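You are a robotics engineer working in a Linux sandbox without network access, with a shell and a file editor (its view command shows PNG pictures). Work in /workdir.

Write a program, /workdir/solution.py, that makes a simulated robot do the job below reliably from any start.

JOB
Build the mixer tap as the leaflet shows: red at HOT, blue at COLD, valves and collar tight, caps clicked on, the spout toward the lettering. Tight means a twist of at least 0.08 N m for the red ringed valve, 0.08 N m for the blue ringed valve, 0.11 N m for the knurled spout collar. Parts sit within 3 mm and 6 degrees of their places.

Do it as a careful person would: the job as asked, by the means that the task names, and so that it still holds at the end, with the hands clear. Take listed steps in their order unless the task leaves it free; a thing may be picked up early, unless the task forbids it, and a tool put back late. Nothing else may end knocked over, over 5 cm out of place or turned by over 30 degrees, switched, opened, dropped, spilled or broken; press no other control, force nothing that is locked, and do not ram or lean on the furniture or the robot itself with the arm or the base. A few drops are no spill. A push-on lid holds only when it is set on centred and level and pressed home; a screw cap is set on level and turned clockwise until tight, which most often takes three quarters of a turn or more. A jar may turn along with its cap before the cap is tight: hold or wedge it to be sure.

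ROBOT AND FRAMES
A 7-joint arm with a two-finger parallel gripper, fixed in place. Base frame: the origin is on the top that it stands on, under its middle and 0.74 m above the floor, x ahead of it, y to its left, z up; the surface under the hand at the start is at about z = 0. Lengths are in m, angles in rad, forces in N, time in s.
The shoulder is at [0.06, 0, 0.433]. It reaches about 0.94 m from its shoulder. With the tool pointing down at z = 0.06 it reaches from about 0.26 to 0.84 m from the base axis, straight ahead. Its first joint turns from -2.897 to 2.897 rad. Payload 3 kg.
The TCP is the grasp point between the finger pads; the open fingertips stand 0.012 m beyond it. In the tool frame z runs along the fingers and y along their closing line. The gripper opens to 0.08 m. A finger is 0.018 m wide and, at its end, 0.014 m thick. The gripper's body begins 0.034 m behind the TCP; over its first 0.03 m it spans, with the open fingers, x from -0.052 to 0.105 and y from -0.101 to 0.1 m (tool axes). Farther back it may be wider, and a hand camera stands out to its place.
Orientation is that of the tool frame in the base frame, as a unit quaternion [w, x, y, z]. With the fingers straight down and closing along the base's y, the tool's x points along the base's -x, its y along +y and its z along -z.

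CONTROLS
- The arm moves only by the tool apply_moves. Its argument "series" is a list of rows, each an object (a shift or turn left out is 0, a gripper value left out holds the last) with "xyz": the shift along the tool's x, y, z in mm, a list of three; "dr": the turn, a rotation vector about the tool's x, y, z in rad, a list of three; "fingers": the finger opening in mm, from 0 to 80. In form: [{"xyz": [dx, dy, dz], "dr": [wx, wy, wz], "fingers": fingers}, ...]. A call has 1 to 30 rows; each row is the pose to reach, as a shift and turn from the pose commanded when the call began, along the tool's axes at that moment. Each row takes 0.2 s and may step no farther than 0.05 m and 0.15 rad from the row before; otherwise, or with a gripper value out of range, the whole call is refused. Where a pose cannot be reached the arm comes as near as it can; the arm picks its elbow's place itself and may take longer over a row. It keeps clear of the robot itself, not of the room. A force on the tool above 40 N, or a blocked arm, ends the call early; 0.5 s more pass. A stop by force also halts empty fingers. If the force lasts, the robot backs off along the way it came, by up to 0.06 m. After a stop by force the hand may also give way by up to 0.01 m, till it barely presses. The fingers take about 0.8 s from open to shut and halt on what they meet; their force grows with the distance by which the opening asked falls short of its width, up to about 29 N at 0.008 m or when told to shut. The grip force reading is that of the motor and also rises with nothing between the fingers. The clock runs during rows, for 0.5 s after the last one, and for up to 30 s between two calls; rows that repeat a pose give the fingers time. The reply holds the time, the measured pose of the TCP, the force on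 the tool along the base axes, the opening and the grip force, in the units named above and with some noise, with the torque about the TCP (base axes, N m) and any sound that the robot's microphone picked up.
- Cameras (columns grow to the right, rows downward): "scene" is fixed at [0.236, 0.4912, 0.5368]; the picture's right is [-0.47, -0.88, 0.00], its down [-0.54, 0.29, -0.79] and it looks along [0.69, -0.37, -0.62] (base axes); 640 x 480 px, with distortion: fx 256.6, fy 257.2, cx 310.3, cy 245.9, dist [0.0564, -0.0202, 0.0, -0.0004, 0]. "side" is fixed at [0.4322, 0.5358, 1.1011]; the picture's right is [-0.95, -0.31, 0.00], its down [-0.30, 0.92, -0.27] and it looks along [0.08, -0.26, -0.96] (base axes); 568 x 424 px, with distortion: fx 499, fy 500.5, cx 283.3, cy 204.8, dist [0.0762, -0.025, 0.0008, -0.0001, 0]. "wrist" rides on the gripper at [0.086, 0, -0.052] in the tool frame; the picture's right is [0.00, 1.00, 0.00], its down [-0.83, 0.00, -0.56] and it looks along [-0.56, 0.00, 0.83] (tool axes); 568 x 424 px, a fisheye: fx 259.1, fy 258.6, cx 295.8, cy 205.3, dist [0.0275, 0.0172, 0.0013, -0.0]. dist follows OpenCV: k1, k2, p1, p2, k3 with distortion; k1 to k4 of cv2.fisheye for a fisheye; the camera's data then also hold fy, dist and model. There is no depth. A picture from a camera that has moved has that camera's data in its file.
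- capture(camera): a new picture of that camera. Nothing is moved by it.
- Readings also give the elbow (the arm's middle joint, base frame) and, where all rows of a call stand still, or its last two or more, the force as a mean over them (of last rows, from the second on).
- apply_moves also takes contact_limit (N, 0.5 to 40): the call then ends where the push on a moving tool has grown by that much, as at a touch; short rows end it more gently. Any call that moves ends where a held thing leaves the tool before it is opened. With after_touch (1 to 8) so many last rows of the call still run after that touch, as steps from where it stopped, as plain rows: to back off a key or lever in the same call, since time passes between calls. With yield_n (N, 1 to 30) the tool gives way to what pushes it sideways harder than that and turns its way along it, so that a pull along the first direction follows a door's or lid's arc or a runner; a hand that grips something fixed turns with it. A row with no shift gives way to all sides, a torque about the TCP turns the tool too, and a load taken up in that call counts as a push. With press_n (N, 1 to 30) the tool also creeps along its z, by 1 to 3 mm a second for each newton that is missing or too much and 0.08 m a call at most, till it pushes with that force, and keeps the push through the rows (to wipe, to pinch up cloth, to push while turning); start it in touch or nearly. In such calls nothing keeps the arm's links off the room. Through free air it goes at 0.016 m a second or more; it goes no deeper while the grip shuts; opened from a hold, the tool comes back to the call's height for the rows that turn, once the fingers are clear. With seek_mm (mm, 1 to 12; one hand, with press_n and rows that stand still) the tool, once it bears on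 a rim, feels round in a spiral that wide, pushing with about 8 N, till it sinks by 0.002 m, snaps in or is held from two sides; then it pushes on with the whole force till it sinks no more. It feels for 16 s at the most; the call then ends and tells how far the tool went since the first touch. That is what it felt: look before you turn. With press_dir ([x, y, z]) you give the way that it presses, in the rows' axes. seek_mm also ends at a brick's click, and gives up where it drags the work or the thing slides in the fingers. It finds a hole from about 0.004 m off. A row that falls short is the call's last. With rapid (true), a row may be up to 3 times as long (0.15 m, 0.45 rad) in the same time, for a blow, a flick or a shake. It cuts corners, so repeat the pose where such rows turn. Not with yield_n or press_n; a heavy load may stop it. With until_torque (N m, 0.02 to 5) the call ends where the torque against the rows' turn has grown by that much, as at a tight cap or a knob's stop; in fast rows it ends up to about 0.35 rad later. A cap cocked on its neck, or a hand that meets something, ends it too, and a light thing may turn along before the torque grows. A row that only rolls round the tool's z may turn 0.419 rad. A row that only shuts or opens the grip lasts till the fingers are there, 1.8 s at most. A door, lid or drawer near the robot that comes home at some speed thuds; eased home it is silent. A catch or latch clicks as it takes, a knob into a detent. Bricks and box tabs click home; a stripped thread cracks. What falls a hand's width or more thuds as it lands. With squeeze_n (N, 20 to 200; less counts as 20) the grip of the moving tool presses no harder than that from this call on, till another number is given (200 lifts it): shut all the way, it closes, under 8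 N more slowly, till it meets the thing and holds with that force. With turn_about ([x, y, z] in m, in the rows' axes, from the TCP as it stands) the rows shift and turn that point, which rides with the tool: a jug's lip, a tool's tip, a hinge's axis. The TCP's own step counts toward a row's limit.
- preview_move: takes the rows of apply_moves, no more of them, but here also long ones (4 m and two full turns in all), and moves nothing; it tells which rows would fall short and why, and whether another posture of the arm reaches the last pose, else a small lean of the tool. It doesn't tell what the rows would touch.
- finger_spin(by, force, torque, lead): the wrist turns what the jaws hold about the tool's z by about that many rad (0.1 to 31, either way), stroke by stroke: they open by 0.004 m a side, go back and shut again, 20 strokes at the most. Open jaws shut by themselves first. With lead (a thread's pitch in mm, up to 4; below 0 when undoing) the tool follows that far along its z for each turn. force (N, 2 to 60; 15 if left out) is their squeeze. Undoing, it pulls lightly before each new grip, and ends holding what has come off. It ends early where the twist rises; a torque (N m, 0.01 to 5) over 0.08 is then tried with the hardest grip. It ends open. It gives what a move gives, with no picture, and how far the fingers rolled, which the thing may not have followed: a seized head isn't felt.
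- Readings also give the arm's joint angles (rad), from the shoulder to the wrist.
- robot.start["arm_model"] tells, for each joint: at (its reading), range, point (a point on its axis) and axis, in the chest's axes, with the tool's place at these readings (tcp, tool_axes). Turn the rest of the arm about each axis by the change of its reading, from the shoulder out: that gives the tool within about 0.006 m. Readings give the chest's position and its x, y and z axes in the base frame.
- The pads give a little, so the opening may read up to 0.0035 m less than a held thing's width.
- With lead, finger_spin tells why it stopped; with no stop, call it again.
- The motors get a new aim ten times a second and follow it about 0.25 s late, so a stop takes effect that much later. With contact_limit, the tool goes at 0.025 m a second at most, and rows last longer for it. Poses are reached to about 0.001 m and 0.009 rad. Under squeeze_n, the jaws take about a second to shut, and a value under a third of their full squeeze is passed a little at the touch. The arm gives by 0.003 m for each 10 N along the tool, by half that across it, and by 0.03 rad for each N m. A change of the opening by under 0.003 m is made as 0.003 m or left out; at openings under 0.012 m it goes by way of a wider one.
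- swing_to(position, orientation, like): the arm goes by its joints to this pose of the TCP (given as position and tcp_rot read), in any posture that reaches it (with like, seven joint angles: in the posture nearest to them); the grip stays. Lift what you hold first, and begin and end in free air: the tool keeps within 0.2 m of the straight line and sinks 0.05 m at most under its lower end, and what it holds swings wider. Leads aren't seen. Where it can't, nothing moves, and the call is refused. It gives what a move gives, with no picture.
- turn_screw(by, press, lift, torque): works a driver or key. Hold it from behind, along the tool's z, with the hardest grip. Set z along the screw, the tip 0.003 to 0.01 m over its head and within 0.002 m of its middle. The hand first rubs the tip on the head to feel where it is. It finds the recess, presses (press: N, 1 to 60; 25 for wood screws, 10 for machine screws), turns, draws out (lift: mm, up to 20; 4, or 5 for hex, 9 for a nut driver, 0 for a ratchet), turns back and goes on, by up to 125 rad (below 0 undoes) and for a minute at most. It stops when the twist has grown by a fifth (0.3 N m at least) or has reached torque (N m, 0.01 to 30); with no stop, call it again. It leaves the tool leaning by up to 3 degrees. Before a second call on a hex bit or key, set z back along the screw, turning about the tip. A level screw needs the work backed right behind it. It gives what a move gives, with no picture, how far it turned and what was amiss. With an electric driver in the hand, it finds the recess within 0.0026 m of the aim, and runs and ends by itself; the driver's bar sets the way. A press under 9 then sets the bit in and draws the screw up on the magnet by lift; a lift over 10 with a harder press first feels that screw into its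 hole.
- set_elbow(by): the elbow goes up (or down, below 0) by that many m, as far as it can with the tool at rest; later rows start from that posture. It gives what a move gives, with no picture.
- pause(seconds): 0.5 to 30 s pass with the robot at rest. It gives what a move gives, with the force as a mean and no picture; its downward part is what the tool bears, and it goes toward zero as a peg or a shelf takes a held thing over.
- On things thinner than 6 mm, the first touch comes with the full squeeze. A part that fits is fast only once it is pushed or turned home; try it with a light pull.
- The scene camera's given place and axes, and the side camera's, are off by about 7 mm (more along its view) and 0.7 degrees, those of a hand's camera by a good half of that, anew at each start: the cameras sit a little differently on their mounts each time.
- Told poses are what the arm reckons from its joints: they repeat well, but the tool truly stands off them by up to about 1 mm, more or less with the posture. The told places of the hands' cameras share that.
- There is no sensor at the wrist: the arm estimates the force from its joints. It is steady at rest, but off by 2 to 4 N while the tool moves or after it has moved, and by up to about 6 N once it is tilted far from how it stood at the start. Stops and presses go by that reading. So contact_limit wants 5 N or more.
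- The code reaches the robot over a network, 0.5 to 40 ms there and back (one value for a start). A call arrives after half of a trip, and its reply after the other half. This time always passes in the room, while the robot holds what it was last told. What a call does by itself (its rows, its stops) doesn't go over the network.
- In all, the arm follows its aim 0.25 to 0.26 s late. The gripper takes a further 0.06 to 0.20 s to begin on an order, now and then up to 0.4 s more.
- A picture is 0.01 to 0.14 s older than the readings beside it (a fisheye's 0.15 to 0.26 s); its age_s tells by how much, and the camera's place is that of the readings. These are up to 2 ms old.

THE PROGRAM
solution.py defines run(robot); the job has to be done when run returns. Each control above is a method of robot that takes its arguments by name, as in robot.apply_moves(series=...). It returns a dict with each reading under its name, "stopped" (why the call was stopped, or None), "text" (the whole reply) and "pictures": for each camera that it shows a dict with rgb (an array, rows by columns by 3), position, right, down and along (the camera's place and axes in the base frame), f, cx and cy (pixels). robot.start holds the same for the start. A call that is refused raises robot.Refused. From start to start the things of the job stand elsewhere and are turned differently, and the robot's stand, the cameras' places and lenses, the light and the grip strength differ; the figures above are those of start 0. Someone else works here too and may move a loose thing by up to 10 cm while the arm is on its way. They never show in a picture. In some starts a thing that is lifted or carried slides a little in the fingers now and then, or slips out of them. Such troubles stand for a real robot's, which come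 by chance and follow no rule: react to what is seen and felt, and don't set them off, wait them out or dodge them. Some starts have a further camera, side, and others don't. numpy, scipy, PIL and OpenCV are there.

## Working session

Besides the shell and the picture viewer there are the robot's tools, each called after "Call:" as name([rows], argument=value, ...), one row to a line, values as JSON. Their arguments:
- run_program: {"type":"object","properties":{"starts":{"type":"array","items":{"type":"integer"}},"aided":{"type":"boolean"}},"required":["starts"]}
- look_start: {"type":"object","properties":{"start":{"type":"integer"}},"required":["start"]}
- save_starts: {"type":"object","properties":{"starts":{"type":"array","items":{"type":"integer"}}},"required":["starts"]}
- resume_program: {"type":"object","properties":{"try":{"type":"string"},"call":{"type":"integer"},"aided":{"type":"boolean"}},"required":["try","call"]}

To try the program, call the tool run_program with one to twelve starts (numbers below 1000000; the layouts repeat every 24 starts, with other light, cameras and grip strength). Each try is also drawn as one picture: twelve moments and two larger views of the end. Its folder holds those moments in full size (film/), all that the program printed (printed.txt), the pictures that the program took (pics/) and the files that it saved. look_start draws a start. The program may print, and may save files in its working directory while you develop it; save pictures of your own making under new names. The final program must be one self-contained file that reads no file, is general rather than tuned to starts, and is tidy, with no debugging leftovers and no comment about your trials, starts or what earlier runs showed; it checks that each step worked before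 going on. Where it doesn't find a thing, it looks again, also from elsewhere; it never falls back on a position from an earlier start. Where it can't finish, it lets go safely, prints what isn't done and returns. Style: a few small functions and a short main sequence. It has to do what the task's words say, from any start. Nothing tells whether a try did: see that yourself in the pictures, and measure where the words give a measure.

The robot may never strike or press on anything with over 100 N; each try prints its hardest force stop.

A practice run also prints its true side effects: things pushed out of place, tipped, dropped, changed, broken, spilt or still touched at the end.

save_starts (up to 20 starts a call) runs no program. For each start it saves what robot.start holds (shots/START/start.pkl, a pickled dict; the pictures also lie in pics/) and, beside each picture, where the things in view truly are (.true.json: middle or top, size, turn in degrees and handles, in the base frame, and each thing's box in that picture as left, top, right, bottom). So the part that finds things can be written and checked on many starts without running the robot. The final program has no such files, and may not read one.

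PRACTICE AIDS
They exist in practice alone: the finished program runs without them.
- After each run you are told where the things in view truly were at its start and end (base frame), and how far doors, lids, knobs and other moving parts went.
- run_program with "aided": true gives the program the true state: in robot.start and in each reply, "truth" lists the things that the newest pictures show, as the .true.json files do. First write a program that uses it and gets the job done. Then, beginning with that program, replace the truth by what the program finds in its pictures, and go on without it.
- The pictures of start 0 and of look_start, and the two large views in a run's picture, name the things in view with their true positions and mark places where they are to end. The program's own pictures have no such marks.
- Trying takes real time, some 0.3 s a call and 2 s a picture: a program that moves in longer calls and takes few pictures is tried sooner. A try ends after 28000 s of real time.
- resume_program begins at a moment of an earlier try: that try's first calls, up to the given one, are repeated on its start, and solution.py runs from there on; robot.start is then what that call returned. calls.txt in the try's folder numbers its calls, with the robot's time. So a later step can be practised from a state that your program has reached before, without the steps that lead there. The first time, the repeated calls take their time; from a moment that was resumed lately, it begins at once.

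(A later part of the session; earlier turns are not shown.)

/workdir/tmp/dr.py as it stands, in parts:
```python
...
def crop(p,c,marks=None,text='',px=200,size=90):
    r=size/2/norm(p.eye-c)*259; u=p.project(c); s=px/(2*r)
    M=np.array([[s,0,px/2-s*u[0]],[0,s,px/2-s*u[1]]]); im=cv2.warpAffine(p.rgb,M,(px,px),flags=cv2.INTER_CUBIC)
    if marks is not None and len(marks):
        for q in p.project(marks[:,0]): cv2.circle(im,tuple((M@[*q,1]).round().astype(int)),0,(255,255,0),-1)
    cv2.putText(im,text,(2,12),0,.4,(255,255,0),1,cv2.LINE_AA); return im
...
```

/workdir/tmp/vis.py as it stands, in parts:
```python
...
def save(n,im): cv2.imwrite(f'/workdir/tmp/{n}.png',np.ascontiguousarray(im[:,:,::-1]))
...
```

```bash
cd /workdir/tmp && cat t48.py | head -60; python3 t48.py 075 2>&1 | tail -30; ls ../runs/075_start277; cat ../runs/075_start277/printed.txt | tail
```

```text
import glob,pickle,numpy as np,collections,sys
LAY=pickle.load(open('layouts.pkl','rb')); D=collections.defaultdict(list)
for d in sorted(glob.glob('/workdir/runs/0*_start*')):
    if int(d.split('/')[-1][:3]) not in map(int,sys.argv[1:]): continue
    if 'The tap is built' not in open(d+'/log.txt').read(): continue
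    s=int(d.split('start')[-1]); log=pickle.load(open(d+'/log.pkl','rb')); tap=log[-2]['state']['tap']
    yaw=np.round(np.degrees(np.arctan2(tap[1,0],tap[0,0]))/45)*45
    for t in log[-1]['truth']:
        p=(np.linalg.inv(tap)@[*np.array(t['centre'])*1000,1])[:3]
        D[t['name']].append((min(abs(p[0]),abs(abs(p[0])-90)),p[1],p[2],t['tilt'],(t['yaw']-yaw+45)%90-45,s))
np.set_printoptions(suppress=True,precision=1,linewidth=200)
for k,v in D.items():
    v=np.array(v); print(k,len(v),v.min(0)[:5],v.max(0)[:5])
v=np.array(D['cross handle']); print(v[abs(v[:,4])>2.5][:,4:].tolist())
Traceback (most recent call last):
  File "/workdir/tmp/t48.py", line 5, in <module>
    if 'The tap is built' not in open(d+'/log.txt').read(): continue
                                 ~~~~^^^^^^^^^^^^^^
FileNotFoundError: [Errno 2] No such file or directory: '/workdir/runs/075_start266/log.txt'
calls.txt
film
film.png
pics
printed.txt
solution.py
The tap is built.
```

View /workdir/runs/075_start277/film.png

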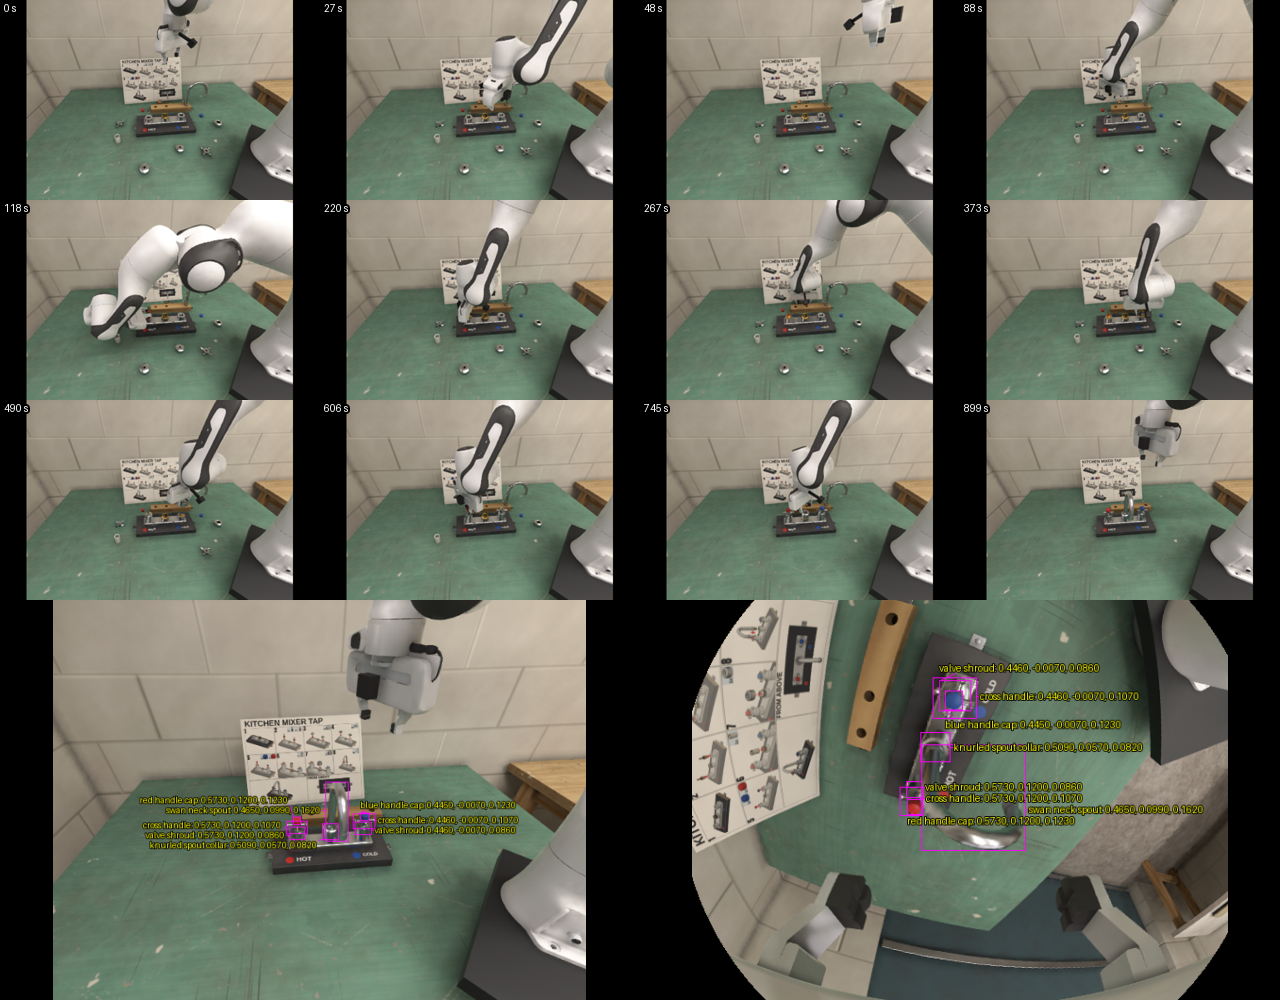

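```bash
cd /workdir && python3 - <<'E'
from PIL import Image, ImageDraw
import glob
ds=sorted(glob.glob('runs/075_start*'))
W,H=533,400
for k in range(2):
    M=Image.new('RGB',(W*3,H*2))
    for i,d in enumerate(ds[k*6:k*6+6]):
        im=Image.open(d+'/film.png').convert('RGB')
        w,h=im.size
        c=im.crop((53,600,586,1000))
        ImageDraw.Draw(c).text((4,4),d[-3:],fill=(255,0,0))
        M.paste(c,((i%3)*W,(i//3)*H))
    M.save(f'tmp/end075_{k}.png')
E
ls runs/075_start270/film | tail -4; for d in runs/075_start*; do cmp $d/solution.py solution.py; done; tail -5 runs/075_start270/calls.txt | cut -c1-200
```

```text
08_636s.png
09_782s.png
10_1021s.png
11_1297s.png
642 1293.3 s pause
643 1293.3 s capture
644 1295.7 s apply_moves
645 1296.7 s pause
646 1296.7 s capture
```

View /workdir/tmp/end075_0.png

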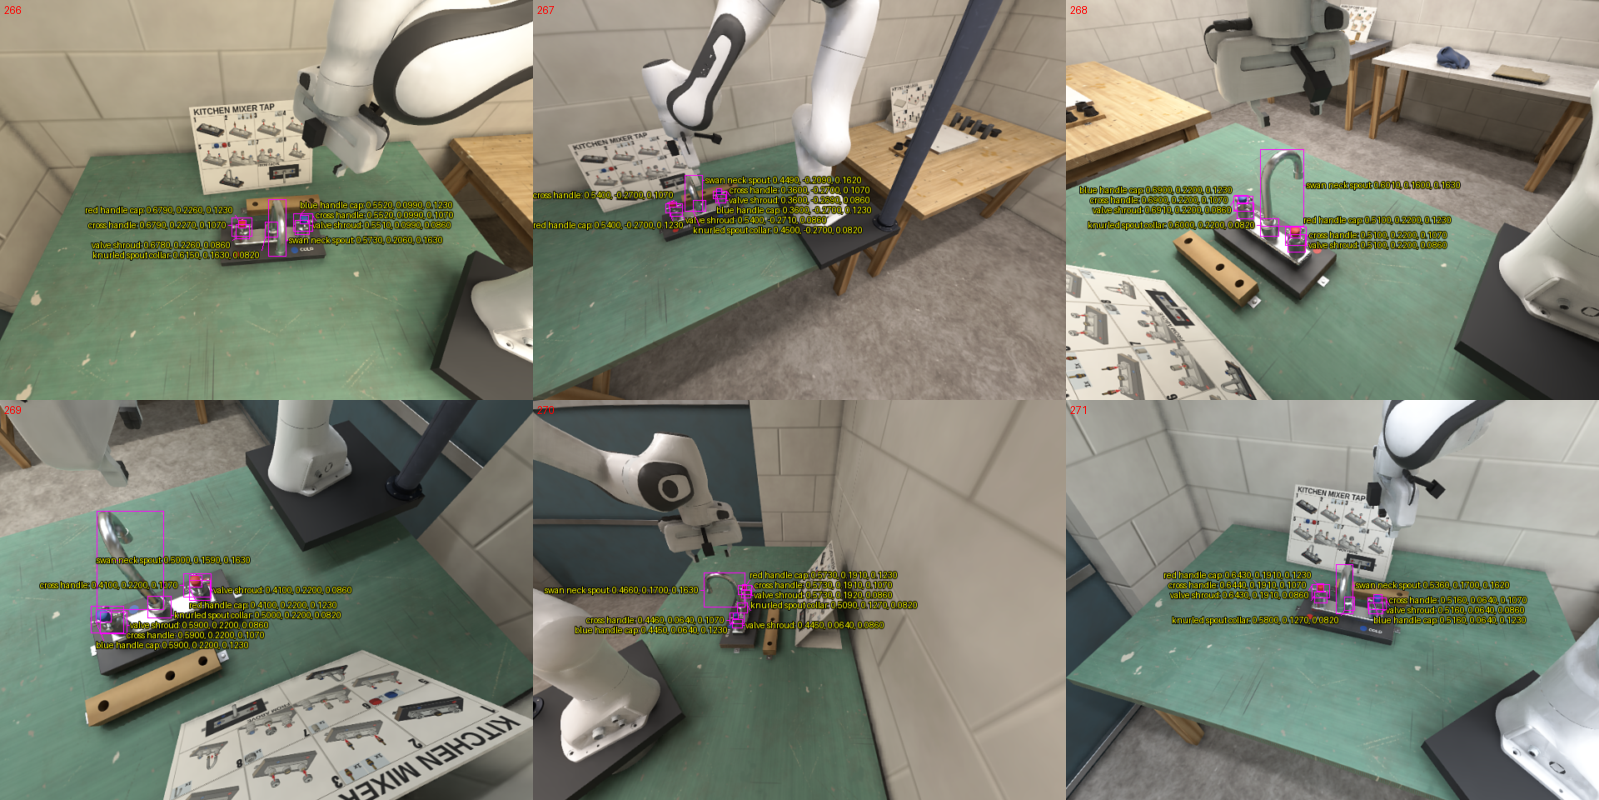

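View /workdir/tmp/end075_1.png

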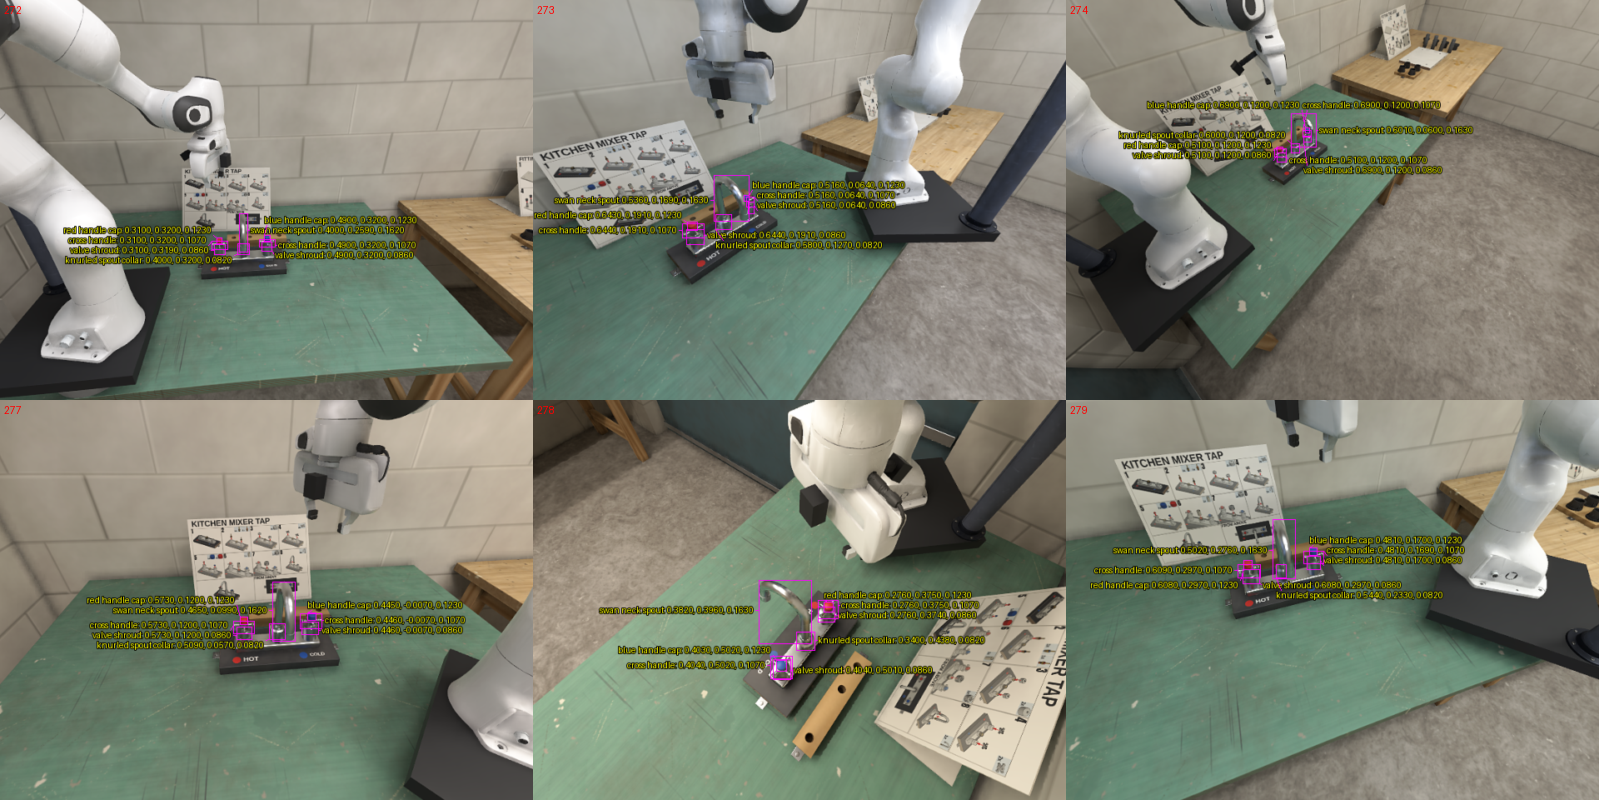

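```bash
cd /workdir && cp solution.py tmp/solution_075.py && python3 -m py_compile solution.py && grep -nE "open\(|pickle|truth|DBG|aided|start [0-9]" solution.py; grep -nE "^import|^from" solution.py; grep -n -iE "tight" solution.py | head -30; sed -n '/^def run/,$p' solution.py
```

```text
7:import contextlib
8:import functools
9:import itertools
10:from dataclasses import dataclass, field, replace
12:import cv2
13:import numpy as np
14:from numpy.linalg import inv, norm
15:from scipy.spatial.transform import Rotation
484:def tightness(gaps, wanted):
547:        strain += tightness(distance(POLE, self.chain(joints)[1][:, 3], 200) - ELBOW_RADIUS, 40)
652:        costs = tightness(distance(solid, apply(tools, finger_points(opening)), 6).min(1), 6)
658:            costs[free] += strain + tightness(self.body_gap(solid, tools[free], joints), 12)
797:    return cheapest(zip(tightness(gaps, 6) + [0, 0.7, 1.5], openings))
812:    floors = costs + tightness(arm.body_gap(solid + thing.solid, tools, joints), 12)
817:            tight, opening = best_opening(solid, path @ tool, grasp.width)
818:            if floors[index] + tight >= best.cost:
822:            cost = costs[index] + tight + tightness(body, 12)
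931:        costs = 12 * tilts ** 2 + 2 * abs(turn) + tightness(distance(solid, apply(path[1:], thing.points)).min(), 10)
933:        costs += tightness(distance(solid, apply(path[:, None] @ spouts, SPOUT.points[::3])).min((0, 2)), 10)
1699:        costs = arm.costs(solid, tools, arm.width) + tightness(gap(solid, apply(spouts, SPOUT.points)), 20)
1761:    torque: float = 0.0           # N m, well over the least that counts as tight
2034:        """Turn what stands between the open fingers at a tool pose down its thread; whether it got tight."""
2051:    def tighten(self, step, thing):
2052:        """Screw a part that stands on its thread down tight, from where the hand has most room for its strokes."""
2062:        tight = self.screw(step, tool, width)
2064:        if not tight:
2065:            raise Trouble(f"the {step.kind.name} does not get tight")
2136:            self.tighten(step, thing)
def run(robot):
    fitter, stages = Fitter(robot), [list(stage) for stage in STAGES]
    try:
        fitter.eyes.find_all()
        for stage in stages:
            fitter.build(stage)
        print("The tap is built.")
    except Exception as trouble:
        print(f"Stopped: {trouble}. Not done:", ", ".join(str(step) for stage in stages for step in stage))
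        fitter.give_up()
```

```bash
cd /workdir && sed -n '1755,1790p;2030,2068p' solution.py
```

```text
    kind: Kind
    x: float
    clear: float                  # it passes over all that is there
    entry: float                  # it meets its seat
    rest: float                   # it has slid on as far as it goes by itself
    home: float                   # it is screwed or pressed home
    torque: float = 0.0           # N m, well over the least that counts as tight
    y: float = 0.0
    turn: float = 0.0

    def __str__(self):
        return self.kind.name + {HOT: " at HOT", COLD: " at COLD"}.get(self.x, "")


STAGES = [[Step(RED_VALVE, HOT, 74, 74, 60, 54, 0.16), Step(BLUE_VALVE, COLD, 74, 74, 60, 54, 0.16)],
          [Step(SHROUD, x, 123, 102, 74, 74) for x in (HOT, COLD)],
          [Step(HANDLE, x, 123, 123, 98, 98) for x in (HOT, COLD)],
          [Step(RED_CAP, HOT, 123, 123, 118, 116), Step(BLUE_CAP, COLD, 123, 123, 118, 116)],
          [Step(BUSH, 0, 79, 79, 51, 50)],
          [Step(COLLAR, 0, 90, 90, 74, 68, 0.22)],
          [Step(SPOUT, 0, 95, 95, 65, 65, turn=-np.pi / 2)]]
SPOUT_TO_RACK = Step(SPOUT, SPOUT_HOLE[0], RACK_TOP, RACK_TOP, SPOUT_HOLE[2], SPOUT_HOLE[2], y=SPOUT_HOLE[1])
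PITCH = 2.0                       # of the threads
BACK_OFF = lift(-34)              # takes the fingers off the spout


class Mover:
    """Finds the loose parts, grips them and moves them about."""

    def __init__(self, robot):
        self.arm, self.world = Arm(robot), World()
        self.eyes = Eyes(self.arm, self.world)

    def find(self, step):
        """A loose part for a step, just seen from close by."""
        def liking(thing):
        thing.pose, thing.fitted = reach.tool @ inv(reach.grasp.tool), True
        return thing

    def screw(self, step, tool, width):
        """Turn what stands between the open fingers at a tool pose down its thread; whether it got tight."""
        arm, sunk = self.arm, 0.0
        for _ in range(6):
            arm.settle(lift(-sunk) @ tool)
            if not arm.is_at(lift(-sunk) @ tool, 3):
                break
            reply = arm.do("finger_spin", by=11, force=15, torque=step.torque, lead=PITCH)
            if arm.width < width + 3:
                arm.fingers(width + 14)
            if stopped_by(reply, "torque asked"):
                return True
            sunk = min(sunk + PITCH * reply.get("fingers rolled", 0) / (2 * np.pi), step.rest - step.home)
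            arm.ease_wrist()
            arm.line(lift(-sunk) @ tool)
            arm.raise_elbow()
        return False

    def tighten(self, step, thing):
        """Screw a part that stands on its thread down tight, from where the hand has most room for its strokes."""
        arm, solid = self.arm, self.world.solid(thing)
        height, width = (29, 42) if step.kind is COLLAR else (36.5, 24)
        tools = lift(height) @ self.seat(step, step.rest) @ spins(24) @ leaning(0)
        costs = sum(np.minimum(arm.costs(solid, lift(step.home - step.rest) @ tools @ spin(roll), width + 14), 30)
                    for roll in (-1.4, -0.7, 0, 0.7, 1.4))
        tool = tools[np.argmin(costs + 4 * abs(arm.postures(tools)[0][:, 6] - arm.mid_roll))]
        arm.travel(self.world.solid(), lift(40) @ tool, opening=width + 14)
        tool = self.eyes.aim(self.eyes.look()) @ tool
        arm.line(tool, touch=9)
        tight = self.screw(step, tool, width)
        arm.rise(46)
        if not tight:
            raise Trouble(f"the {step.kind.name} does not get tight")

    def stand_spout(self, step):
        """Set the held spout in its hole and draw the hand back."""
```

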